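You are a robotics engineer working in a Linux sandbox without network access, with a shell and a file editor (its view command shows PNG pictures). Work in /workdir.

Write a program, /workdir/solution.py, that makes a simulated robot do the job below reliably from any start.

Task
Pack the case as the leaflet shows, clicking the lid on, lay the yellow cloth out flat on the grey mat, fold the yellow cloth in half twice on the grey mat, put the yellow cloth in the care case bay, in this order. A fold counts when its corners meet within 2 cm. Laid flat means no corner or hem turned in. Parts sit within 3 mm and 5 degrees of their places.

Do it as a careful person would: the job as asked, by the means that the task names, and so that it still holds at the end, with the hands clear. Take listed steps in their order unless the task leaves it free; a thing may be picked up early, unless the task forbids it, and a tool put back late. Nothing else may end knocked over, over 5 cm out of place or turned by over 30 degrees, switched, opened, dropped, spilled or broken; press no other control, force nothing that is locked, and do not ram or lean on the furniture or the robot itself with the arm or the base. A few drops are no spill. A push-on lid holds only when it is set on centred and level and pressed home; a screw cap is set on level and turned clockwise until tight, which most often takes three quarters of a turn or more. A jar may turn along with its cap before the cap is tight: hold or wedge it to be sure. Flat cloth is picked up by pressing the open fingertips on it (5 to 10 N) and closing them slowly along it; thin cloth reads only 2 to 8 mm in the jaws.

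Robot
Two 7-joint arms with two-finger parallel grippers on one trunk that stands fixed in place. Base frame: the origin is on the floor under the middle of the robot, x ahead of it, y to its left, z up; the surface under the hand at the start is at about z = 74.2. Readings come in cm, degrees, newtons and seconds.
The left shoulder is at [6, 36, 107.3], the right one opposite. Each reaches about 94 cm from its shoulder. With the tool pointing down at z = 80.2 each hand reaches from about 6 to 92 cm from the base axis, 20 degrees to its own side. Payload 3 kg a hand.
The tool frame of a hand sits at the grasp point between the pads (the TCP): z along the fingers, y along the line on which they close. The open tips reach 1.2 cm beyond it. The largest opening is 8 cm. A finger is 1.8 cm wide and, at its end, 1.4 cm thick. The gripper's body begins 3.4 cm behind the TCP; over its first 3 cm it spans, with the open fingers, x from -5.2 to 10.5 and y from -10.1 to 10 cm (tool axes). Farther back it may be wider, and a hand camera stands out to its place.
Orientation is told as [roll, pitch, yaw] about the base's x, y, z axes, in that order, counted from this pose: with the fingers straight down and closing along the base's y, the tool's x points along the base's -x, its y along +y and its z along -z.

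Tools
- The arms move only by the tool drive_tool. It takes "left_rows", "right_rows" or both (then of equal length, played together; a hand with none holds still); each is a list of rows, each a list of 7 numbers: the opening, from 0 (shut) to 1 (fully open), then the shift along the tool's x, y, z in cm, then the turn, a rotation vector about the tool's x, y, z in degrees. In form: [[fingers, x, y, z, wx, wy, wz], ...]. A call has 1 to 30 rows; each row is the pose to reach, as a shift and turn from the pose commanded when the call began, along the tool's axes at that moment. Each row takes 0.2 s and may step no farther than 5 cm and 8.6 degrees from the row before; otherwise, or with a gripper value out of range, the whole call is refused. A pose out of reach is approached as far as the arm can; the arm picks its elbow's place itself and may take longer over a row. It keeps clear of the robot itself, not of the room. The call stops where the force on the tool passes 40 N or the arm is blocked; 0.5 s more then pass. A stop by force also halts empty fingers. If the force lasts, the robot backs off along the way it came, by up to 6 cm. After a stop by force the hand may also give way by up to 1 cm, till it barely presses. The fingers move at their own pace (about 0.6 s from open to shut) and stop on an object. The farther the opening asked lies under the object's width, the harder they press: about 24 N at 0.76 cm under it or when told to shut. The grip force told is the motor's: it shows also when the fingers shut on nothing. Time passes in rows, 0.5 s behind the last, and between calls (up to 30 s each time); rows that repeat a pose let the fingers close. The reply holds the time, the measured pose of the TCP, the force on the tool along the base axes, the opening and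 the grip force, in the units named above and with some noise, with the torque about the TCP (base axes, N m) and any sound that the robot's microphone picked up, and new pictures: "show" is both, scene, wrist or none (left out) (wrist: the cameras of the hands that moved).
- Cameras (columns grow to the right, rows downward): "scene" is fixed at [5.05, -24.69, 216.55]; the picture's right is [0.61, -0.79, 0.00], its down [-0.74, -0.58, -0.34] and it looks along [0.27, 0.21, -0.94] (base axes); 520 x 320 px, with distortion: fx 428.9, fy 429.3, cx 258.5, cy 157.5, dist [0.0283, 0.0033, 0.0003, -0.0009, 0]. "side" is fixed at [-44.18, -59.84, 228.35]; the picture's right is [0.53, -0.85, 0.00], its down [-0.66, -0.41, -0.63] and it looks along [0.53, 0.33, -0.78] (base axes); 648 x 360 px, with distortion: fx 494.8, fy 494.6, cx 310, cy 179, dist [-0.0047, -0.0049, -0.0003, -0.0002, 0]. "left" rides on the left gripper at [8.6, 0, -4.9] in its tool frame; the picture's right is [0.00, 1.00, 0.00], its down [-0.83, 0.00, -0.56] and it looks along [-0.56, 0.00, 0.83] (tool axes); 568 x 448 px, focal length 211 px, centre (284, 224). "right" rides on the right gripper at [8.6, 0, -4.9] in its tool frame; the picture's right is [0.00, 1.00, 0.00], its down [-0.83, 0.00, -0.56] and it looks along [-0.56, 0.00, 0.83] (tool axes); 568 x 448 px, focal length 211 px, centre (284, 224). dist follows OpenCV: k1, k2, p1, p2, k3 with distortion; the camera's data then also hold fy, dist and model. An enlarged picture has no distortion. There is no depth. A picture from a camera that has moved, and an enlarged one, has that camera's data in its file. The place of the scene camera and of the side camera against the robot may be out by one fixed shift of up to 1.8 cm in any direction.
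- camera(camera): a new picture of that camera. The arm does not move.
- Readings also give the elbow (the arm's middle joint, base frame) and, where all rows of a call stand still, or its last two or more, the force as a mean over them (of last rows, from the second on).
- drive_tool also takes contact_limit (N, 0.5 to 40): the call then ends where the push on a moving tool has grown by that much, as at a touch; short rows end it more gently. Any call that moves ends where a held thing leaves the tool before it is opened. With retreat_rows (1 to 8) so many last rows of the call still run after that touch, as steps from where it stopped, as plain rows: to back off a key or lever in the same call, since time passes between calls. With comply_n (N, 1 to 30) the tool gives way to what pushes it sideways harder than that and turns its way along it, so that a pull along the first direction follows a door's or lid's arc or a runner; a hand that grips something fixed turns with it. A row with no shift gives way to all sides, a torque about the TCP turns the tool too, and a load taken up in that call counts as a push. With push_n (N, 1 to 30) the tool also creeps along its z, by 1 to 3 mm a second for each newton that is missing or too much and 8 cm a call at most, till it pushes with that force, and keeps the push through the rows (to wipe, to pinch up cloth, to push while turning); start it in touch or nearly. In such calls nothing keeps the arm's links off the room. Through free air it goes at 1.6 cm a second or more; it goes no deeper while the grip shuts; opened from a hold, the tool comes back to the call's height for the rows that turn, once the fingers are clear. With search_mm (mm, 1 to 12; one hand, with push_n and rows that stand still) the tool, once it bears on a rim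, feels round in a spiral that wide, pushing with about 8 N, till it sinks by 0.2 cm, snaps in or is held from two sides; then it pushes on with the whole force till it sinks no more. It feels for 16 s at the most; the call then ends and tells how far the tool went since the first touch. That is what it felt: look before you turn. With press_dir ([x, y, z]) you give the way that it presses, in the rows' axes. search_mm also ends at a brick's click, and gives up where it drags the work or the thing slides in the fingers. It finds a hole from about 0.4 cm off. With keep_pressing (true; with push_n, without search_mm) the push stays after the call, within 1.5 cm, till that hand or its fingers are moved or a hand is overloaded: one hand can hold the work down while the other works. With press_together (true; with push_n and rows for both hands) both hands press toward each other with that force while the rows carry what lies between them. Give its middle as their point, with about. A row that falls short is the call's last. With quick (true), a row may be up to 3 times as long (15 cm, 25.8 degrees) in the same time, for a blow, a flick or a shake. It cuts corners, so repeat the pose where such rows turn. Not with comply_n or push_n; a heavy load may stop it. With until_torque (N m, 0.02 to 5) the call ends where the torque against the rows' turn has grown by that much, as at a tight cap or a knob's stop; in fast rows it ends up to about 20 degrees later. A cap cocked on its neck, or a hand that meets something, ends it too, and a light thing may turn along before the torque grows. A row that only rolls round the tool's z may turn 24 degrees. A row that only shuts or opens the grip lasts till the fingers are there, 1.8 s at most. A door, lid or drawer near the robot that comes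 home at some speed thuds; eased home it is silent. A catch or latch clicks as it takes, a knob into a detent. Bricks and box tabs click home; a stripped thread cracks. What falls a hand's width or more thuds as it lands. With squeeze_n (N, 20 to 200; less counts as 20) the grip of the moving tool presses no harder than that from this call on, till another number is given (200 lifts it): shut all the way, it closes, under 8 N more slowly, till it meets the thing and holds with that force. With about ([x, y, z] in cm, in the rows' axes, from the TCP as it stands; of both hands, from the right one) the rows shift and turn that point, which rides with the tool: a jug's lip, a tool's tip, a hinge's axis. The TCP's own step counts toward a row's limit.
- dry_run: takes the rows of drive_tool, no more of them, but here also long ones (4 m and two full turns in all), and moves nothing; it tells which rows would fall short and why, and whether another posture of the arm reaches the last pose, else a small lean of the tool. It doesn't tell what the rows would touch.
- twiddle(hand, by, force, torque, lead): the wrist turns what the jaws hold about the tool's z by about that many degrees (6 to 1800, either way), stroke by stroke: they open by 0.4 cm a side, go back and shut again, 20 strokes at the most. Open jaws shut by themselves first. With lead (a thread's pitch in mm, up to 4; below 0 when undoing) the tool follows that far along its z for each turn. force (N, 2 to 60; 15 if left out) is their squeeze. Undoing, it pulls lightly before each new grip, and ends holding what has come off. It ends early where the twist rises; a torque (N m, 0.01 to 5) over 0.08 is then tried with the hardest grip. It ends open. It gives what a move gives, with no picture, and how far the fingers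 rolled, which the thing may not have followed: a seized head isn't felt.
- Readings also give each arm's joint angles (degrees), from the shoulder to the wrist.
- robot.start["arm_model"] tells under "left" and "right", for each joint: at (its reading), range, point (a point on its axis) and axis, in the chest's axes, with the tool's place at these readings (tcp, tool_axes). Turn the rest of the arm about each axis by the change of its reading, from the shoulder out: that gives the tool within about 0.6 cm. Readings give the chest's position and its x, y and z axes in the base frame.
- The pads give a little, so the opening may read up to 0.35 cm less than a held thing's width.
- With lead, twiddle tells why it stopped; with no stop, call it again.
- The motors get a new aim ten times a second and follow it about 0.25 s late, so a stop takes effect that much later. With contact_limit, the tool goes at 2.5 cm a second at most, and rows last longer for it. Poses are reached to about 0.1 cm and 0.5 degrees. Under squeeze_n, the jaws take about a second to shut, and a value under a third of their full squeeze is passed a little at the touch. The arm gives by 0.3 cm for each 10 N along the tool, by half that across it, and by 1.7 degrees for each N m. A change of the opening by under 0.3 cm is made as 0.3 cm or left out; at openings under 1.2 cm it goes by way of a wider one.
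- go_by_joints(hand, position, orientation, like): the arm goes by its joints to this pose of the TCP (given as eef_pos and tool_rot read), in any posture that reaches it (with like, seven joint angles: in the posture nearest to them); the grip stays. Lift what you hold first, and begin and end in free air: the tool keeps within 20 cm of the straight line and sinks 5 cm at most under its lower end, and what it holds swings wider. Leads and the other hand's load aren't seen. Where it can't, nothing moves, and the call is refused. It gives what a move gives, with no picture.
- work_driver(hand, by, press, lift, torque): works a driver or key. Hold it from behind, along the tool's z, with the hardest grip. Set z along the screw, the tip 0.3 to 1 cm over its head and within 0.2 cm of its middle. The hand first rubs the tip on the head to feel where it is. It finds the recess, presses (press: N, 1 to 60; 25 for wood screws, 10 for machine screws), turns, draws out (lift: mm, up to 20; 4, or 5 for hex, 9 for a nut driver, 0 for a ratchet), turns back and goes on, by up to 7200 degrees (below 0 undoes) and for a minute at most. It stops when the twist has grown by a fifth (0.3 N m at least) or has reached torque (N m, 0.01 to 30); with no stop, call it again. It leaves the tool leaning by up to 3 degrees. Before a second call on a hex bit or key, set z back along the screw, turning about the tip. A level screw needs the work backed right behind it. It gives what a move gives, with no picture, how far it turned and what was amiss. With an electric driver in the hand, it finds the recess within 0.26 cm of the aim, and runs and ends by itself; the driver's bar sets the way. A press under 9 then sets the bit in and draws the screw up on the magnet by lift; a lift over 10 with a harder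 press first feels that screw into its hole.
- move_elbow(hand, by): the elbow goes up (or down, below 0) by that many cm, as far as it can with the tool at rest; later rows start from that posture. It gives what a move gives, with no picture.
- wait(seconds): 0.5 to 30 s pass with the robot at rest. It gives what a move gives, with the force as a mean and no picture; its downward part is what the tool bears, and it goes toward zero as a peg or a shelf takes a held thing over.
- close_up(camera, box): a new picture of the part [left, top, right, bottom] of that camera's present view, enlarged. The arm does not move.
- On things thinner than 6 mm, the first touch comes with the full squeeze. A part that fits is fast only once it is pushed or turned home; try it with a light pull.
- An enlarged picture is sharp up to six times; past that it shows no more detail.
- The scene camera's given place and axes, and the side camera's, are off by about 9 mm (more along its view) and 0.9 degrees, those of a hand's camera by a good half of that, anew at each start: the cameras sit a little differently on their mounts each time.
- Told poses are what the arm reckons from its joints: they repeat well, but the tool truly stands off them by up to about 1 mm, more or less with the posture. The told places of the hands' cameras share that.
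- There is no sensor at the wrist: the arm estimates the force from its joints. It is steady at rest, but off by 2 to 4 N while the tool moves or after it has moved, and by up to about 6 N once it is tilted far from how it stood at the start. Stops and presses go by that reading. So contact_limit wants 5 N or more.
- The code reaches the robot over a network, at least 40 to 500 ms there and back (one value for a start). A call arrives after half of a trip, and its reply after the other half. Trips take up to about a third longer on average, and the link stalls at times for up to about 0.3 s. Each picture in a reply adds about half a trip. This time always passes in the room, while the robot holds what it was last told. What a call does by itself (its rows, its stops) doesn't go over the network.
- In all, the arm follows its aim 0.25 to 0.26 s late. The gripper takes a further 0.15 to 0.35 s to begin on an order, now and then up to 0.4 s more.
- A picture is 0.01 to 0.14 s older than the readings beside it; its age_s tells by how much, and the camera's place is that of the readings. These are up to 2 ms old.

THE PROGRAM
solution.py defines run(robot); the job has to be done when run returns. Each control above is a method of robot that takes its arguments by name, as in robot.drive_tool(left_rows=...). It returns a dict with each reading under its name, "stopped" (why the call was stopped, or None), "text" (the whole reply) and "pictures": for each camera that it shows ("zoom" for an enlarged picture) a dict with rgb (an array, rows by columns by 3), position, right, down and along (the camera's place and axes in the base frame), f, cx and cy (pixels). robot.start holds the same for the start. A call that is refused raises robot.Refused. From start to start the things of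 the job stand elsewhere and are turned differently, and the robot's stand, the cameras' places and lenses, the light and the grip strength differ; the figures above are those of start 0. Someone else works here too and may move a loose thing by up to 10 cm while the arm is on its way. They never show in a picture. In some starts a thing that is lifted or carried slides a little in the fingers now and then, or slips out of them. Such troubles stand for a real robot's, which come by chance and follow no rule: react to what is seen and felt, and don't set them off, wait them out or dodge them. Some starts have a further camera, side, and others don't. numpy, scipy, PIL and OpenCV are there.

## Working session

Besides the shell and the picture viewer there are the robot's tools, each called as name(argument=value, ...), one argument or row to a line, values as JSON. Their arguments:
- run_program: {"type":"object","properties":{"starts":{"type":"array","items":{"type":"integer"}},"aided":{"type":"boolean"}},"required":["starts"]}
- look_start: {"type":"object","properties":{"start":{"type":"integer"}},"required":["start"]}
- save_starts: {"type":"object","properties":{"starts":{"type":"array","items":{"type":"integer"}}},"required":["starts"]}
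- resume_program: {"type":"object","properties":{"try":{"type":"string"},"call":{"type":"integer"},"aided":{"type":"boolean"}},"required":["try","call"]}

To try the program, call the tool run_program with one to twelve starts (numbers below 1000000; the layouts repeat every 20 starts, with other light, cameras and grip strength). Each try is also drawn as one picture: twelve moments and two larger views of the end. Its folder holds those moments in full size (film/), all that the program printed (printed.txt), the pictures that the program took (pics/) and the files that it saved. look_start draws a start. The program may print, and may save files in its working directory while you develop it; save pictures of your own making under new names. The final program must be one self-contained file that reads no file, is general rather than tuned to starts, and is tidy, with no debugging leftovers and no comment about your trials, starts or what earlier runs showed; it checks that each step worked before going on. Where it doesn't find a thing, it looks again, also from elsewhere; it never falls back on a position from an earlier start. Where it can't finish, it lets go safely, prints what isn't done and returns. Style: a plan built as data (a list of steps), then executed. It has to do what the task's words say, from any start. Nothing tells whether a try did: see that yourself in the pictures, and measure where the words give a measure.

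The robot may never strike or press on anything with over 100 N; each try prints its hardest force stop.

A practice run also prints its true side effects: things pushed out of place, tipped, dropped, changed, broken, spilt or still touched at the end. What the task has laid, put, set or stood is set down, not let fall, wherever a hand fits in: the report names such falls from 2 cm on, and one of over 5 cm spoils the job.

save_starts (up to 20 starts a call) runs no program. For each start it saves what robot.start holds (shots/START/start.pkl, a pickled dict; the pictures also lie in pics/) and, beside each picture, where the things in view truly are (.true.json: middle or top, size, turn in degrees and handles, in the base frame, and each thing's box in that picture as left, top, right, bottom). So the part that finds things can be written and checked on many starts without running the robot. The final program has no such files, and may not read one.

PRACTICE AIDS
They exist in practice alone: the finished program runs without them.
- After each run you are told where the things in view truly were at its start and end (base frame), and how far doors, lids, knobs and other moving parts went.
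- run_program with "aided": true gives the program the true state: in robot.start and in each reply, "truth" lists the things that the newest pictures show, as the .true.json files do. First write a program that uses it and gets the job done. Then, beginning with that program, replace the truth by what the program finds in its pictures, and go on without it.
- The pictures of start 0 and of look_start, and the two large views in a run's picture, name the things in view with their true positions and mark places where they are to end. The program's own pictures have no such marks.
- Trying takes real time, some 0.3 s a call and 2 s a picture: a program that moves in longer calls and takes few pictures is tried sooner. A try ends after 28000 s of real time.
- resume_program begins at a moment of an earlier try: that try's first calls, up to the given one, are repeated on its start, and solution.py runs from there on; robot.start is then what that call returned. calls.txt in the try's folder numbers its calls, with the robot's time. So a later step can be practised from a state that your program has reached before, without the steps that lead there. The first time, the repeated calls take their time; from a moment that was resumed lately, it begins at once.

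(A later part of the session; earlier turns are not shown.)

```bash
cd /workdir; cat src/s60_cloth_hands.py src/s80_fold.py
```

```text
# ---------------------------------------------------------------- the job: handling cloth

CLOTH_SIDE = 29.4
GATHER = 5.0  # opening from which the fingers gather flat cloth


def tilted(place, axis, degrees):
    """The pose leant about a level axis through the TCP."""
    axes = turn(degrees * at(axis, 0.0)) @ attitude(*place[3:])
    roll, pitch, yaw = Rotation.from_matrix(axes @ attitude()).as_euler("xyz", degrees=True)
    return pose(place, place[2], place[3] + wrap(yaw - place[3]), pitch, roll)


class Draper:
    """Looks at the cloth, and pinches, slides, carries and lays it."""

    def __init__(self, bench):
        self.bench, self.rig = bench, bench.rig
        self.last_seen = None  # where to look for the cloth first
        self.outline = None    # as of the last survey
        self.slack = 0.0       # how much closer together than planned the hands carry it, after it was drawn taut

    # looking

    def outline_from(self, hand, centre, height, radius, yaw=0.0, pitch=24.0):
        bench = self.bench
        picture = bench.view(hand, at(centre, bench.table), height, yaw, pitch, radius, straight_down=True)
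        outline = Outline(picture, centre, bench.floor_at(centre) + 0.2, radius + 10)
        shown(picture, outline)
        return outline

    def survey(self, radius=26.0):
        """The cloth's whole outline, from right above it."""
        bench = self.bench
        others = [bench.mat.world(2.0, left) for left in (30, 0, -28)]
        centre = others.pop(0) if self.last_seen is None else self.last_seen
        outline = None
        for attempt in range(7):
            hand = "left" if centre[1] > bench.mat.origin[1] + 12 else "right"
            try:
                outline = self.outline_from(hand, centre, 43, radius, -40 * SIDE[hand] * (attempt // 2 % 2), 18.0)
            except Trouble:
                if not others:
                    break
                centre = others.pop(0)
            else:
                if outline.whole and np.linalg.norm(outline.centre - centre) < 7:
                    break
                centre = outline.centre
            radius = 36.0
        if outline is None:
            raise Trouble("the cloth was not found")
        self.last_seen, self.outline = outline.centre, outline
        return outline

    # poses

    def aloft(self, hand, xy, height, yaw, splay=0.0):
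        """The pose this high over the mat, as upright as the arm's reach allows, or splayed to the hand's own side."""
        z = self.bench.mat_top + height
        place = tilted(pose(xy, z, yaw), (-SIDE[hand], 0.0), splay)
        wrist = place[:3] - WRIST * attitude(*place[3:])[:, 2]
        outward = wrist[:2] - self.rig.shoulder[hand]
        distance = np.linalg.norm(outward)
        reach = np.sqrt((REACH + 1) ** 2 - max(wrist[2] - self.rig.shoulder_height, 12) ** 2)
        lean = np.arcsin(np.clip((np.clip(distance, NEAREST, reach) - distance) / WRIST, -0.8, 0.8))
        return tilted(place, left_of(unit(outward)), np.degrees(lean))

    def touching(self, hand, xy, yaw, pitch=None):
        """The pose with both fingertips on the surface at xy; by default as upright as the arm's reach allows."""
        pitch = np.clip(self.rig.lean(hand, xy, yaw), -30, 35) if pitch is None else pitch
        slant = np.radians(pitch)
        return pose(xy, self.bench.floor_at(xy) + TIP * np.cos(slant) + 0.9 * abs(np.sin(slant)), yaw, pitch)

    def can_touch(self, hand, xy, yaw):
        """Whether the hand gets there, clear of the case's walls and of the parts in it."""
        bench, rig = self.bench, self.rig
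        here = Frame(np.asarray(xy[:2]), yaw)
        ahead, aside = np.abs(here.local(bench.case_walls())).T
        near = [min(gap_to_box(here.local(foot), part.radius, (-3.6, 3.6), (-10.1, 10.1)),
                    gap_to_box(here.local(foot), part.radius, (-10.5, 5.2), (-3.5, 3.5)))
                for part, foot in bench.feet.items() if foot[2] + part.height > bench.floor_at(xy) + 4.2]
        return (-30 < rig.lean(hand, xy, yaw) < 35 and abs(yaw - rig.easy_yaw(hand, xy)) < 150 and min(near, default=9) > 0.2
                and not np.any((ahead < 1.5) & (aside < GATHER / 2 + 2.2)))

    def straddles(self, touch, opening):
        """Whether the edge of the mat runs between the fingers, where they would snag on it."""
        tips = Frame(touch[:2], touch[3]).world(np.array([-0.9, 0.9, -0.9, 0.9]), (opening / 2 + 1.4) * np.array([-1, -1, 1, 1]))
        return len(set(np.abs(self.bench.mat.local(tips)).max(1) < MAT_SIDE / 2)) > 1

    # handling

    def press(self, touches, opening):
        """Sets the fingertips down in these poses, lightly. False if a hand does not get there."""
        bench, rig = self.bench, self.rig
        for hand, touch in touches.items():
            rig.opening[hand] = opening
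            hover = raised(touch, bench.table + 12)
            if np.abs(rig.pose(hand) - hover)[[0, 1, 3]].max() > 8:
                if len(touches) == 1:
                    bench.give_room(hand, hover)
                else:
                    hover = self.aloft(hand, touch[:2] + [0, 8 * SIDE[hand]], 12, touch[3])
                bench.fly(hand, hover)
        for hand, touch in touches.items():
            rig.go(hand, raised(touch, rig.pose(hand)[2]), raised(touch, touch[2] + 1.8))
        if any(np.linalg.norm((rig.pose(hand) - touch)[:3]) > 4.5 for hand, touch in touches.items()):
            note("press: not there")
            return False
        rig.move({hand: [raised(touch, touch[2] + 0.35)] for hand, touch in touches.items()}, step=0.3, rest=1, contact_limit=8)
        rig.play({hand: [rig.pose(hand)] * 5 for hand in touches}, push_n=4)
        note("press", *[(hand[0], touch[[0, 1, 3, 4]], (rig.pose(hand) - touch)[:3], rig.force(hand)[2]) for hand, touch in touches.items()])
        return True

    def rise(self, hands, by, **options):
        self.rig.move({hand: [raised(self.rig.pose(hand), self.rig.pose(hand)[2] + by)] for hand in hands}, **options)

    def step_aside(self, hands):
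        for hand in sorted(hands, key=SIDE.get):
            self.rig.go(hand, self.rig.pose(hand) + pose((0, 14 * SIDE[hand]), 6))

    def holds(self):
        """Whether the cloth is still in all hands that had it."""
        lost = {hand for hand in self.bench.holding if self.rig.width(hand) < 0.1}
        if lost:
            note("CLOTH LOST", lost, [self.rig.pose(hand)[:3] for hand in lost])
            self.rig.set_opening(lost, 2.0)
        self.bench.holding -= lost
        return not lost

    def pinch(self, touches, opening=GATHER, anchor=np.zeros(2), push=7, least=None):
        """Presses the open fingertips on the cloth and closes them along it. True if all these hands then hold it.

        The finger toward a unit `anchor` keeps its place, and the other one does the gathering; a longer one draws it that way.
        `least` gives, for hands that need several layers, the thickness that shows that they have them.
        """
        rig = self.rig
        if not self.press(touches, opening):
            return False
        rig.close_along(touches, [*np.linspace(opening, 1.3, max(7, int(1.5 * opening))), 1.3, 1.3], anchor, push_n=push)
        dev_gathered(self, touches, opening)
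        for hand in touches:
            rig.opening[hand] = 0.0
        rig.move({hand: [rig.pose(hand) + pose(0.45 * anchor / max(np.linalg.norm(anchor), 1), 0.12)] for hand in touches}, rest=4)
        self.rise(touches, 0.8, step=1.0, rest=2)
        rig.play({hand: [rig.pose(hand)] * 2 for hand in touches})
        note("pinch", [(hand, rig.width(hand)) for hand in touches]); cloth_note("   pinched")
        self.bench.holding |= set(touches)
        return self.holds() and all(rig.width(hand) > (least or {}).get(hand, 0.13) for hand in touches)

    def unpinch(self, opening=GATHER):
        """Undoes a pinch on the spot: the fingertips smooth the gathered cloth out again."""
        hands = list(self.bench.holding)
        if hands:
            self.rise(hands, -0.8, step=0.4)
            self.rig.close_along(hands, [*np.linspace(1.3, opening, 7), opening], push_n=5)
            self.release(hands, opening)

    def slide(self, touches, *strokes, opening=0.0):
        """Presses the fingertips on the cloth and draws its top layer along; each stroke gives the places to go to."""
        rig = self.rig
        if not self.press(touches, opening):
            return
        for ends in strokes:
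            for _ in range(2):
                if not rig.move({hand: [np.r_[ends[hand], rig.pose(hand)[2:]]] for hand in touches}, step=0.7, rest=1, push_n=5):
                    break
        self.rise(touches, 6.0, step=2.5)

    def carry(self, *stations, step=3.0):
        """Takes the hands that hold the cloth through these stations. False once one of them has lost it."""
        for station in stations:
            middle = np.mean(list(station.values()), 0)
            for _ in range(3):
                paths = {hand: [place + pose(self.slack / 2 * unit((middle - place)[:2]), 0.0) if len(station) > 1 else place]
                         for hand, place in station.items()}
                stopped = self.rig.move(paths, step=step, smooth=True, rest=1)
                if not self.holds():
                    return False
                if not stopped:
                    break
                self.slack += 2.0 * ("force" in stopped)
        return True

    def drape(self, station, length, drag=3.0, low=TIP + 1.0):
        """Lets the cloth hang, and lays it down trailing behind the hands.

        `station(short, height)` gives the hands' poses that far short of where they end.
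        `length` is how far the cloth hangs below the TCP.
        """
        run = length - 2.2 + drag
        if not self.carry(station(run, length + 3.5)):
            return False
        self.rig.play({hand: [self.rig.pose(hand)] * 3 for hand in self.bench.holding})
        cloth_note("   hung"); note("   ", [(self.rig.width(h), self.rig.force(h)) for h in self.bench.holding])
        return self.carry(station(run - 2.0, length), station(4.0, low + 3.0), station(0.0, low), step=2.5)

    def release(self, hands=None, opening=4.0):
        hands = list(self.bench.holding if hands is None else hands)
        high = {hand: [raised(self.rig.pose(hand), self.bench.table + 4)] for hand in hands
                if self.rig.pose(hand)[2] > self.bench.table + 5}
        if high:
            self.rig.move(high, step=2.5, rest=1)
        if hands:
            self.rig.set_opening(hands, opening)
            self.bench.holding -= set(hands)
            self.rise(hands, 8.0, step=2.0)
        self.slack = 0.0


# ---------------------------------------------------------------- the job: folding and stowing the cloth

SPLAY = {"left": 28.0, "right": 8.0}    # for the second fold the hands lean outward, and press with the heels of their fingertips
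COVER = {"left": 0.05, "right": -0.8}   # how far these stand within the strip's edges; the folded edge spreads when pressed
WIDE_GATHER = 7.0                       # two layers are stiffer than one, and need more room to buckle


class Folder:
    """Folds the cloth by lifting it along its middle line and laying it down with both halves trailing."""

    def __init__(self, draper):
        self.draper, self.bench, self.rig = draper, draper.bench, draper.rig

    def measure(self, size, less, more, fill):
        """The cloth's outline, which has to be a full rectangle of about this size along x and y."""
        outline = self.draper.survey(max(size) / 2 + 6)
        excess = outline.size() - size
        dims(outline, "measure")
        note("   excess", excess, outline.area / np.prod(outline.size()))
        if not (outline.whole and -less < excess.min() and excess.max() < more and outline.area > fill * np.prod(outline.size())):
            raise Trouble("the corners of the cloth do not meet")
        return outline

    def carry(self, stations, step):
        """Takes the cloth through these stations in one sweep."""
        self.rig.move({hand: [station[hand] for station in stations] for hand in stations[0]}, step=step, smooth=True, rest=2)
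        if not self.draper.holds():
            raise Trouble("the cloth slipped out of the fingers")

    def hoist(self, height, splay):
        """The station straight above the hands."""
        return {hand: self.draper.aloft(hand, self.rig.pose(hand)[:2], height, self.rig.pose(hand)[3], splay[hand]) for hand in HANDS}

    def topple(self, way, by, opening):
        """Loosens the pinched ridge, tips it over along `way` so that the fold lies flat, and lets go."""
        hands = list(self.bench.holding)
        self.rig.close_along(hands, [0.9] * 3)
        self.rig.move({hand: [self.rig.pose(hand) + pose(by * way, 0.0)] for hand in hands}, step=1.0, smooth=True, rest=2)
        cloth_note("   toppled")
        self.draper.release(opening=opening)

    def fold_line(self, end, way, yaws, splay):
        """Gives `station(short, height)`: the hands' poses with the line between them that far short of `end`."""
        apart = (self.rig.pose("left") - self.rig.pose("right"))[:2]
        offset = left_of(way) * np.sign(apart @ left_of(way)) * np.linalg.norm(apart) / 2
        self.draper.last_seen = end - way * CLOTH_SIDE / 4
        return lambda short, height: {
            hand: self.draper.aloft(hand, end - short * way + SIDE[hand] * offset, height, yaws[hand], splay[hand])
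            for hand in HANDS}

    def fold_once(self):
        """Folds the flat cloth to a strip that runs along x, open to the left."""
        draper, outline = self.draper, self.draper.outline
        near_right, far_right, far_left, near_left = (corner.xy for corner in outline.corners())
        touches = {}
        for hand, ends in (("left", near_right + near_left), ("right", far_right + far_left)):
            edge, inward = outline.edge(ends / 2)
            touches[hand] = draper.touching(hand, edge + 1.3 * inward, wrap(bearing(inward), 180))
        if not draper.pinch(touches):
            draper.unpinch()
            raise Trouble("the cloth could not be pinched")
        level = dict.fromkeys(HANDS, 0.0)
        station = self.fold_line(self.bench.mat.world(0.0, -2.5), heading(-90), level, level)
        if not (draper.carry(station(CLOTH_SIDE / 3, 10.0)) and draper.drape(station, CLOTH_SIDE / 2)):
            raise Trouble("the cloth slipped out of the fingers")
        cloth_note("   laid")
        draper.release()
        draper.step_aside(HANDS)
        self.measure([CLOTH_SIDE, CLOTH_SIDE / 2], 0.8, 1.5, 0.9)

    def edge_from_close(self, hand, xy, inward):
        """The exact place of the strip's edge next to xy, and the picture that shows it."""
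        z = self.bench.mat_top + 0.15
        picture = self.bench.view(hand, at(xy, z), 13, bearing(inward), 10, 6, straight_down=True)
        show_top(picture, xy, 'edge', 5)
        return Outline(picture, xy, z, 8).edge(xy)[0], picture

    def bare_lower_hem(self, hem, inward, enough):
        """Fingertips drag only the layer that they touch, so the upper hem is slid a little off the lower one."""
        draper = self.draper
        spring, bared, shift = 0.3, 0.0, 0.0
        for attempt in range(4):
            before, (hem, picture) = hem, self.edge_from_close("left", hem, inward)
            seen = bared_width(picture, hem, inward, self.bench.mat_top + 0.15)
            bared = max(bared + shift - spring - (hem - before) @ inward, 0.0) if seen is None else seen
            if not attempt and seen is None:
                bared = 0.0
            cloth_note("   bared %.2f %.2f" % (shift, bared))
            if bared > enough or attempt == 3:
                break
            shift, start = enough + 0.2 - bared + spring + 0.25 * (not bared), hem + (2.6 + bared) * inward
            draper.slide({"left": draper.touching("left", start, bearing(inward))}, {"left": start + shift * inward}, opening=GATHER)
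        return hem

    def pinch_strip(self, outline):
        """Pinches both layers at either end of the strip's short middle line."""
        draper = self.draper
        _, _, far_left, near_left = (corner.xy for corner in outline.corners())
        lead = unit(near_left - far_left)  # the far half comes to lie lowest, and takes the longer way round the fold
        hem, inward = outline.edge((near_left + far_left) / 2 + 0.42 * lead)
        back, across = outline.edge(hem + CLOTH_SIDE / 2 * left_of(lead) + 0.1 * lead)
        for enough in (0.58, 0.95):
            hem = self.bare_lower_hem(hem, inward, enough)
            back, _ = self.edge_from_close("right", back, across)
            draper.step_aside(["right"])
            touches = {}
            for hand, edge, way in (("left", hem, inward), ("right", back, across)):
                slant = np.radians(SPLAY[hand])
                heel = 0.9 * np.cos(slant) - TIP * np.sin(slant)
                touches[hand] = draper.touching(hand, edge + (COVER[hand] + heel) * way, bearing(way), -SPLAY[hand])
            if draper.pinch(touches, WIDE_GATHER, push=8, least={"left": 0.26}):
                return
            draper.unpinch(WIDE_GATHER)
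            draper.step_aside(HANDS)
        raise Trouble("the strip could not be pinched")

    def fold_again(self):
        """Folds the strip to a packet that is open toward the robot and to the left."""
        self.pinch_strip(self.draper.outline)
        x, y = self.bench.mat.origin
        ahead, aside = self.rig.shoulder["right"]
        end = np.clip(x + 4, 52, ahead + np.sqrt((REACH - 1.5) ** 2 - (y + 7 - aside) ** 2) - 3.0)
        station = self.fold_line(np.array([end, y + 7]), heading(0), {"left": -90, "right": 90}, SPLAY)
        hang, drag = 13.2, min(8.0, end - 47)
        self.carry([self.hoist(hang + 4, SPLAY)], 2.0)
        self.carry([station(hang + drag, hang + 4)], 2.5)
        cloth_note("   hung")
        self.carry([station(hang * (1 - np.sin(angle)) + drag * (1 - 2 * angle / np.pi), 2.4 + (hang - 2.4) * np.cos(angle))
                    for angle in np.radians(np.arange(0, 91, 15))], 2.0)
        cloth_note("   laid")
        self.topple(heading(0), 3.0, 4.0)
        dev_packet(self)
        self.measure([CLOTH_SIDE / 2] * 2, 1.0, 1.4, 0.93)

    def pinch_spine(self, outline):
        """Pinches all four layers at the middle of the second fold. Gives the bearing in which that edge faces, or None.

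        The inner finger draws the top layer away from the fold, which then curls up instead of buckling.
        """
        opening = 3.5
        _, far_right, far_left, _ = (corner.xy for corner in outline.corners())
        edge, inward = outline.edge((far_right + far_left) / 2)
        touch = self.draper.touching("right", edge + 1.25 * inward, self.rig.wrist_yaw("right", edge, bearing(inward) - 90))
        if self.draper.pinch({"right": tilted(touch, left_of(inward), -3.0)}, opening, 1.6 * inward, 5, {"right": 0.22}):
            return bearing(left_of(far_right - far_left))
        self.draper.release(["right"], opening)
        return None

    def tow(self, facing):
        """Draws the packet round over the mat, across the wall of the case and into the bay, always spine first."""
        case, start = self.bench.case, self.rig.pose("right")
        entry = case.yaw - 90

        def bend(xy, first, last, radius):
            centre = xy + radius * heading(first + 90)
            return [(centre - radius * heading(way + 90), way) for way in np.linspace(first, last, int(abs(last - first) / 10) + 2)]

        def station(xy, way):
            height = np.interp(case.local(xy)[1], [-4.5, 2, 8, 15, 23], [2.8, 5.6, 7.5, 7.5, 2.4])
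            return {"right": self.draper.aloft("right", xy, height, start[3] + way - facing)}

        across = entry - 62
        about = bend(start[:2], facing, across, -4.0)
        excess = case.local(bend(about[-1][0], across, entry, 6.0)[-1][0])[0] - BAY_MIDDLE
        back = bend(about[-1][0] + max(excess, 0) / np.sin(np.radians(entry - across)) * heading(across), across, entry, 6.0)
        inside = [(case.world(BAY_MIDDLE, left), entry) for left in np.linspace(case.local(back[-1][0])[1], -4.5, 13)[1:]]
        for leg in (about, back, inside):
            self.draper.last_seen = leg[-1][0] - 6 * heading(leg[-1][1])
            self.carry([station(*place) for place in leg], 1.5)
            cloth_note("   towed")
        self.topple(heading(entry), 2.0, 2.0)

    def stow(self):
        """Puts the packet into the bay, and sees that it lies there as it was folded."""
        self.bench.follow_case()
        for _ in range(3):
            facing = self.pinch_spine(self.measure([CLOTH_SIDE / 2] * 2, 1.2, 1.5, 0.92))
            if facing is not None:
                break
        else:
            raise Trouble("the folded cloth could not be pinched")
        self.tow(facing)
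        ahead, left = self.bench.case.local(self.measure([CLOTH_SIDE / 2] * 2, 1.4, 1.6, 0.91).points).T
        note("in bay", ahead.min(), ahead.max(), left.min(), left.max())
        if ahead.min() < -CASE_LENGTH / 2 or ahead.max() > RACK_EDGE + 0.5 or np.abs(left).max() > CASE_WIDTH / 2:
            raise Trouble("the cloth does not lie within the bay")
```

```bash
cd /workdir; cat src/s70_spread.py src/s90_plan.py
```

```text
# ---------------------------------------------------------------- the job: laying the cloth out flat

INSET = 2.4  # how far from its tip a corner is pinched
# Ways to pinch a corner: (inset, opening, turn of the jaws from closing along the diagonal).
PINCHES = ((INSET, GATHER, 0.0), (3.0, 4.4, -45.0), (3.0, 4.6, 0.0), (3.4, 4.6, -90.0), (3.0, 4.4, 45.0))
ROOM_FOR_TWO = -21.0  # right of this y, the left hand does not fit in before the right one


@dataclass
class Hem:
    """A side of the cloth's outline: its end for each hand, the way along x that it faces when held, and its flaw."""
    ends: dict
    way: int
    flaw: float

    @property
    def askew(self):
        return wrap(bearing(self.ends["left"].xy - self.ends["right"].xy) - 90)

    def outward(self, hand):
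        """The bearing in which this hand's corner points."""
        return self.askew + bearing([self.way, SIDE[hand]])


class Spreader:
    """Opens the cloth up and lays it out on the mat.

    Cloth that is drawn over the table trails its farthest corner, flat and alone. That gives one corner;
    held there and near the opposite one, it trails a neighbouring one. Held by two neighbours, it is laid out and smoothed.
    """

    def __init__(self, draper):
        self.draper, self.bench, self.rig = draper, draper.bench, draper.rig
        self.chance = np.random.default_rng(0)
        self.setbacks = 0
        self.twist = {"left": -90.0, "right": 90.0}  # each hand's yaw less the bearing in which the held corner points

    @property
    def middle(self):
        """Where the middle of the flat cloth belongs: on the mat, a little away from the case."""
        return self.bench.mat.world(0.0, 1.2)

    @property
    def open_ground(self):
        """A place beside the case and before the leaflet that both hands reach well."""
        x, y = self.bench.mat.origin
        return np.array([np.clip(50, x - 10, x + 4), np.clip(-2, y + 10, y + 20)])

    # judging

    def lies_flat(self, outline):
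        """Whether the outline is a square on the mat, with whole corners and straight hems."""
        corners = outline.corners()
        pairs = list(zip(corners, corners[1:] + corners[:1]))
        sides = [np.linalg.norm(a.xy - b.xy) for a, b in pairs]
        bends = [outline.bend(a, b) for a, b in pairs]
        out = np.abs(self.bench.mat.local([corner.xy for corner in corners])).max()
        note("flat?", outline.area, np.array(sides), np.array([c.flaw for c in corners]), np.array(bends), out)
        return (outline.whole and outline.area > 0.98 * CLOTH_SIDE ** 2 and min(sides) > CLOTH_SIDE - 1.5
                and max(corner.flaw for corner in corners) < 2 and max(bends) < 1 and out < MAT_SIDE / 2 - 0.1)

    @staticmethod
    def hems(outline):
        """The right, far, left and near side. One that is straight and of full length, with a clean corner, has little flaw."""
        corners, hems = outline.corners(), []
        for first, second in zip(corners, corners[1:] + corners[:1]):
            way = 1 if (second.xy - first.xy) @ heading(135) > 0 else -1
            right, left = (first, second)[::way]
            flaw = (min(first.flaw, second.flaw) + max(first.flaw, second.flaw) / 5 + outline.bend(first, second) / 3
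                    + abs(np.linalg.norm(first.xy - second.xy) - CLOTH_SIDE + 1) / 6)
            hems.append(Hem({"left": left, "right": right}, way, flaw))
        return hems

    def can_take(self, hem):
        left, right = (hem.ends[hand].xy[1] for hand in HANDS)
        return ((left > right + 15 or left > max(right - 7, ROOM_FOR_TWO))
                and all(self.pinches(hand, hem.ends[hand].xy, hem.outward(hand)) for hand in HANDS))

    def ears(self, outline):
        """The corners that fall short as seen from outside: (hand, place, shortfall, whether it does so from above too)."""
        box, z, found = outline.box(), self.bench.mat_top + 0.15, []
        for signs in np.array([(-1, -1), (1, -1), (1, 1), (-1, 1)]):
            hand = "left" if signs[1] > 0 else "right"
            guess = box.world(*signs * (outline.size() / 2 - 0.4))
            picture = self.bench.view(hand, at(guess, z), 24, -90 * SIDE[hand], 0, 10)
            apex, short = Outline(picture, guess, z, 11).apex(Frame(guess, box.yaw), signs)
            if short > 0.9: show_top(picture, apex, 'ear %.1f' % short, 8, marks=[apex])
            note("curl", apex, short, true_corner(apex))
            if short > 1.2:
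                found.append((hand, apex, short, outline.apex(Frame(guess, box.yaw), signs)[1] > 0.8))
        return found

    # steps

    def pinches(self, hand, tip, outward, later=None):
        """The ways in which the hand can pinch a tip that points along the bearing `outward`: (pose, opening).

        The jaws stand so that the wrist is at ease when the tip points along the bearing `later`.
        """
        later = 70 * SIDE[hand] if later is None else later
        at_ease = self.rig.easy_yaw(hand, self.middle + [0, 12 * SIDE[hand]])
        ways = []
        for inset, opening, swing in PINCHES:
            xy = tip - inset * heading(outward)
            twists = sorted((SIDE[hand] * swing + side for side in (-90, 90)), key=lambda twist: abs(wrap(later + twist - at_ease)))
            yaws = self.rig.wrist_yaw(hand, xy, outward + np.array(twists))
            ways += [(self.draper.touching(hand, xy, yaw), opening) for yaw in yaws if self.draper.can_touch(hand, xy, yaw)][:1]
        return [way for way in ways if not self.draper.straddles(*way)] or ways

    def take(self, hand, tip, outward, later=None, skip=0, on_outline=True):
        """Pinches the cloth by a tip. Flat cloth may slide under a finger, so it tries one way after the other."""
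        for attempt in range(skip, 4 + skip):
            ways = self.pinches(hand, tip, outward, later)
            if not ways:
                break
            touch, opening = ways[attempt % len(ways)]
            self.twist[hand] = touch[3] - outward
            note("   take", hand, wrap(self.twist[hand]), true_corner(tip))
            if self.draper.pinch({hand: touch}, opening):
                return True
            self.draper.release([hand], 2.0)
            if on_outline:
                tip = self.find_again(hand, tip, outward)
        return False

    def find_again(self, hand, tip, outward):
        """Where a tip lies after a pinch has shifted it, as the hand above it sees it."""
        z = self.bench.floor_at(tip) + 0.3
        try:
            points = Outline(self.rig.look(hand, at(tip, z), 9), tip, z, 10).points
        except Trouble:
            return tip
        near = points[np.linalg.norm(points - tip, axis=1) < 4.0]
        return near[np.argmax(near @ heading(outward))] if len(near) else tip

    def take_likeliest_corner(self, outline):
        """Pinches the tip of the heap that looks most like a corner, with the left hand if that reaches it."""
        tips = [(min(tip.flaw, 3.0), tip.xy, bearing(-tip.inward)) for tip in outline.tips()] + [(4.0, outline.centre, 0.0)]
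        choices = [(flaw + self.chance.uniform(0, self.setbacks) + 10 * (hand == "right"), hand, xy, outward)
                   for flaw, xy, outward in tips for hand in HANDS if self.pinches(hand, xy, outward)]
        if not choices:
            raise Trouble("the cloth lies out of reach")
        return self.take(*min(choices, key=lambda choice: choice[0])[1:], skip=1)

    def yaw_for(self, hand, xy, outward):
        """The yaw at which the held corner points along the bearing `outward`, or else against it."""
        yaw = self.rig.wrist_yaw(hand, xy, outward + self.twist[hand])
        return yaw if abs(yaw - self.rig.easy_yaw(hand, xy)) < 130 else self.rig.wrist_yaw(hand, xy, yaw, 180)

    def trail_out(self, hand):
        """Hangs the cloth from one hand and lays it along the open ground, toward the left."""
        draper = self.draper
        end = self.open_ground + [0, 24 if hand == "left" else 20]
        yaw = self.yaw_for(hand, end, 90.0) if hand == "left" else 60.0
        self.bench.give_room(hand, end - [0, 45 * (hand == "left")])
        start = self.rig.pose(hand)
        draper.last_seen = start[:2]
        if not draper.carry({hand: draper.aloft(hand, start[:2], max(start[2] - self.bench.mat_top, 30), start[3])}):
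            return False
        draper.last_seen = self.open_ground + [0, 10]
        return (draper.drape(lambda short, height: {hand: draper.aloft(hand, end - [0, short], height, yaw)}, 40, 5, 4.0)
                and draper.carry({hand: draper.aloft(hand, end - [0, 2.5], 3.5, yaw, 20.0 * (hand == "left"))}))

    @staticmethod
    def trailing_corner(outline, way):
        """The point that reaches farthest along the bearing `way`, and the bearing in which it points."""
        tip = outline.tip(int(np.argmax(outline.points @ heading(way))))
        note("trailing", tip.xy, tip.angle, tip.crooked, true_corner(tip.xy))
        return tip.xy, way + np.clip(wrap(bearing(-tip.inward) - way), -50, 50)

    def look_behind(self, expected, yaw):
        """The outline of the trailing end, as the free right hand sees it; None if there is no cloth."""
        try:
            return self.draper.outline_from("right", expected, 27, 17, yaw)
        except Trouble:
            return None

    def take_across(self):
        """With the cloth in one hand: gets a corner into the left hand, and a hem near the opposite corner into the right."""
        draper, rig = self.draper, self.rig
        for _ in range(4):
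            hand, = self.bench.holding
            if not self.trail_out(hand):
                return False
            outline = self.look_behind(self.open_ground - [0, 11], 30) if hand == "left" else None
            if outline:
                corner, outward = self.trailing_corner(outline, -90)
                note("   length", np.linalg.norm(corner - rig.pose("left")[:2]))
                if 28.7 < np.linalg.norm(corner - rig.pose("left")[:2]) < 37:
                    hems = [outline.edge(outline.stretch(outline.nearest(corner), way, way)[0], 2.5) for way in (-6.5, 6.5)]
                    hem, inward = max(hems, key=lambda side: side[1][1])
                    outward += wrap(bearing(-inward) - outward) / 2
                    return self.take("right", hem + 1.6 * inward + INSET * heading(outward), outward, on_outline=False)
            draper.release()
            if not self.take("left", *self.trailing_corner(draper.survey(), -90)):
                return False
        return False

    def take_neighbour(self):
        """Lays the cloth down toward the robot, and moves the right hand's hold to the corner that then trails."""
        draper, rig = self.draper, self.rig
        span = np.linalg.norm((rig.pose("left") - rig.pose("right"))[:2]) + 0.5
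        end = np.array([max(self.bench.mat.origin[0] - 16, 33), self.open_ground[1]])
        if not self.lay(end, -1, span, 25.0, 3.0, 0.0):
            return False
        draper.release(["right"])
        if not draper.carry({"left": draper.aloft("left", rig.pose("left")[:2] + [1.0, -1.0], 3.0, rig.pose("left")[3], 12.0)}):
            return False
        outline = self.look_behind(end + [19, -3], 45)
        if not outline:
            return False
        corner, outward = self.trailing_corner(outline, 0)
        note("   apart", np.linalg.norm(corner - rig.pose("left")[:2]))
        return 19 < np.linalg.norm(corner - rig.pose("left")[:2]) < 30 and self.take("right", corner, outward, skip=1)

    def lay(self, end, way, span, length, drag, toe):
        """Hangs the cloth between both hands, turns it to face along x and lays it down, the hands ending beside `end`.

        `toe` is how far the held corners point ahead rather than sideways.
        """
        draper, splay = self.draper, 7.0
        now = {hand: self.rig.pose(hand) for hand in HANDS}
        ends = {hand: end + [0, SIDE[hand] * span / 2] for hand in HANDS}
        yaws = {hand: self.yaw_for(hand, ends[hand], SIDE[hand] * (90 - toe * way)) for hand in HANDS}
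        middle, askew = (now["left"] + now["right"])[:2] / 2, wrap(bearing(now["left"] - now["right"]) - 90)

        def turned(part):
            centre = middle + part * (end - [way * (length + drag - 2.2), 0] - middle)
            return {hand: draper.aloft(hand, centre + SIDE[hand] * span / 2 * heading(90 + (1 - part) * askew),
                                       18 + np.sqrt(part) * (length - 14.5), now[hand][3] + part * (yaws[hand] - now[hand][3]), splay)
                    for hand in HANDS}

        def station(short, height):
            return {hand: draper.aloft(hand, ends[hand] - [way * short, 0], height, yaws[hand], splay * (height > 4)) for hand in HANDS}

        draper.last_seen = end - [way * length / 2, 0]
        parts = np.linspace(0, 1, 1 + int(abs(askew) / 30), endpoint=False)
        return draper.carry(*map(turned, parts)) and draper.drape(station, length, drag)

    def lay_out(self, middle, way, span):
        """Lays the cloth, held by two neighbouring corners, out around this place."""
        return self.lay(middle + [13.0 if way > 0 else -13.5, 0], way, span, CLOTH_SIDE - 2.0, 4.5, 45.0)

    def open_up(self, outline):
        """From any heap to the cloth lying roughly open, where both hands get at all its hems. False if a step fails."""
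        return (self.take_likeliest_corner(outline) and self.take_across() and self.take_neighbour()
                and self.lay_out(np.maximum(self.middle, [0, ROOM_FOR_TWO + 13.5]), 1, 22.7))

    def lay_again(self, hem, way):
        """Takes the cloth by the corners of one hem and lays it out on the mat; against the hem's own way, it turns over."""
        if not all(self.take(hand, hem.ends[hand].xy, hem.outward(hand), bearing([way, SIDE[hand]])) for hand in HANDS):
            return False
        return self.lay_out(self.middle, way, max(np.linalg.norm((self.rig.pose("left") - self.rig.pose("right"))[:2]) - 0.5, 22.0))

    def smooth(self, hem, beyond):
        """Draws the corners of one hem apart, and to `beyond` past their places. The opposite hem unrolls behind."""
        inset, way = 1.9, hem.way
        ends = {hand: self.middle + (CLOTH_SIDE / 2 - inset) * np.array([way, SIDE[hand]]) + [way * beyond, 0.3 * SIDE[hand]]
                for hand in HANDS}
        starts = {hand: tip.xy - inset * np.array([way, SIDE[hand]]) for hand, tip in hem.ends.items()}
        for hand in HANDS:
            ends[hand][0] = way * max(way * ends[hand][0], way * starts[hand][0] + 1.0)
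        pitch = {hand: max((self.rig.lean(hand, xy[hand], 0.0) for xy in (starts, ends)), key=abs) for hand in HANDS}
        self.draper.slide({hand: self.draper.touching(hand, starts[hand], 0.0, pitch[hand]) for hand in HANDS}, ends)
        self.draper.last_seen = self.middle

    def mend(self, hand, apex, short, tucked, outward):
        """Opens out a corner, with the jaws in line with its diagonal."""
        rig, spot = self.rig, apex - 1.5 * outward
        yaws = [yaw for yaw in rig.wrist_yaw(hand, apex, bearing(outward) + np.array([-90, 90])) if self.draper.can_touch(hand, spot, yaw)]
        if yaws and short < 4.5:
            yaw = min(yaws, key=lambda yaw: abs(yaw - rig.easy_yaw(hand, apex)))
            (self.untuck if tucked else self.uncurl)(hand, apex, short, outward, yaw, rig.lean(hand, spot, yaw))
        cloth_note("   mended %s" % tucked)

    def untuck(self, hand, apex, short, outward, yaw, pitch):
        """Rubs a corner that is tucked under inward, so that the mat holds its tip back and it unrolls, and out again."""
        start = apex - (short - 0.3) * outward
        self.draper.slide({hand: self.draper.touching(hand, start, yaw, pitch)},
                          {hand: start - (2 * short + 1.5) * outward}, {hand: start})

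    def uncurl(self, hand, apex, short, outward, yaw, pitch):
        """Sweeps a corner that stands up outward, and bends it back."""
        draper, rig = self.draper, self.rig
        start, end = (draper.touching(hand, apex - inset * outward, yaw, pitch) + pose((0, 0), 0.4)
                      for inset in (3.6 + 2 * max(short, 1.7), 2.3))
        rig.opening[hand] = 3.4
        self.bench.give_room(hand, start)
        if self.bench.fly(hand, raised(start, self.bench.table + 5)):
            rig.go(hand, start, end, step=0.8, rest=1)
            rig.play({hand: [rig.pose(hand)] * 5}, push_n=4)
            rig.close_along([hand], [*np.linspace(3.4, 1.3, 5), 0.7, 0.7, 0.7], push_n=7)
            rig.close_along([hand], [*np.linspace(1.3, 3.6, 5), 3.6, 3.6], push_n=7)
            draper.rise([hand], 6.0, step=2.5)

    def put_down(self):
        """After a step that failed: lays down what is still held, and lets go."""
        if len(self.bench.holding) == 1 and self.rig.pose(*self.bench.holding)[2] > self.bench.table + 6:
            self.trail_out(*self.bench.holding)
        self.draper.release()

    def finish(self):
        """Smooths cloth that lies roughly open on the mat. True once it lies flat."""
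        draper = self.draper
        way, smoothed, uncurled = 0, 0, 0
        while True:
            outline = draper.survey()
            share = outline.area / CLOTH_SIDE ** 2
            _, far, _, near = hems = self.hems(outline)
            cloth_note("spread"); note("   hem", np.array([h.flaw for h in hems]), share, smoothed, uncurled)
            if (share < min(0.82 + 0.03 * smoothed, 0.93) or abs(outline.box().yaw) > 20
                    or (np.abs(outline.centre - self.middle) > [8, 4]).any()):
                return False
            nearly_flat = smoothed > 1 and share > 0.97
            ears = self.ears(outline) if nearly_flat else []
            if nearly_flat and not ears and self.lies_flat(outline):
                return True
            if ears and uncurled < 2:
                for hand, apex, short, tucked in ears:
                    self.mend(hand, apex, short, tucked, unit(apex - outline.centre))
                uncurled += 1
            elif smoothed < 5:
                way = -way or min(far, near, key=lambda hem: hem.flaw).way
                self.smooth(far if way > 0 else near, 3.0 if not smoothed or ears or share < 0.955 else 0.0)
                smoothed, uncurled = smoothed + 1, min(uncurled, 1)
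            else:
                return False

    def spread(self):
        """Lays the cloth out flat on the mat."""
        laid_again = 0
        for _ in range(7):
            self.put_down()
            if self.finish():
                return
            outline = self.draper.outline
            share = outline.area / CLOTH_SIDE ** 2
            hems = [hem for hem in self.hems(outline) if hem.flaw < 2.4 and self.can_take(hem)]
            if hems and share > 0.42 and laid_again < 3:
                hem = min(hems, key=lambda hem: hem.flaw + abs(hem.askew) / 200)
                tucked_under = share > 0.96 and np.linalg.norm(outline.centre - self.middle) < 4
                note("lay again", hem.askew, hem.way, hem.flaw, tucked_under)
                laid_again, done = laid_again + 1, self.lay_again(hem, -hem.way if tucked_under else hem.way)
            else:
                note("open up")
                laid_again, done = 0, self.open_up(outline)
            if not done: note("step failed")
            self.setbacks += not done
        raise Trouble("the cloth could not be laid out flat")


# ---------------------------------------------------------------- the plan

SETBACKS_ALLOWED = 6


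@dataclass
class Step:
    """One step of the job. Its action checks its own result and raises Trouble if that is not right."""
    goal: str
    action: Callable
    back_to: str = None  # the goal of the step from which the work is then taken up again


def make_plan(bench):
    packer, draper = Packer(bench), Draper(bench)
    spreader, folder = Spreader(draper), Folder(draper)
    lay_flat = "lay the cloth out flat on the mat"
    return [
        Step("find the mat and calibrate the cameras", bench.get_bearings),
        Step("find the case", bench.locate_case),
        Step("find the parts", packer.survey),
        *(Step(f"pack the {part.name}", partial(packer.pack, part)) for part in PARTS),
        Step(lay_flat, spreader.spread, lay_flat),
        Step("fold the cloth in half", folder.fold_once, lay_flat),
        Step("fold the cloth in half again", folder.fold_again, lay_flat),
        Step("put the cloth in the bay", folder.stow, lay_flat),
    ]


def run(robot):
    bench = Bench(robot)
    plan = make_plan(bench)
    goals = [step.goal for step in plan]
    index, setbacks = 0, 0
    while index < len(plan):
        step = plan[index]
        try:
            step.action()
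            note("DONE", step.goal); dev_step(bench, step)
            index += 1
        except (Trouble, robot.Refused) as trouble:
            print(f"Could not {step.goal}: {trouble}.")
            note("TROUBLE", step.goal, trouble)
            setbacks += 1
            if step.back_to is None or setbacks > SETBACKS_ALLOWED:
                break
            index = goals.index(step.back_to)
    bench.let_go()
    print("Not done: " + "; ".join(goals[index:]) + "." if goals[index:] else "The job is done.")
```

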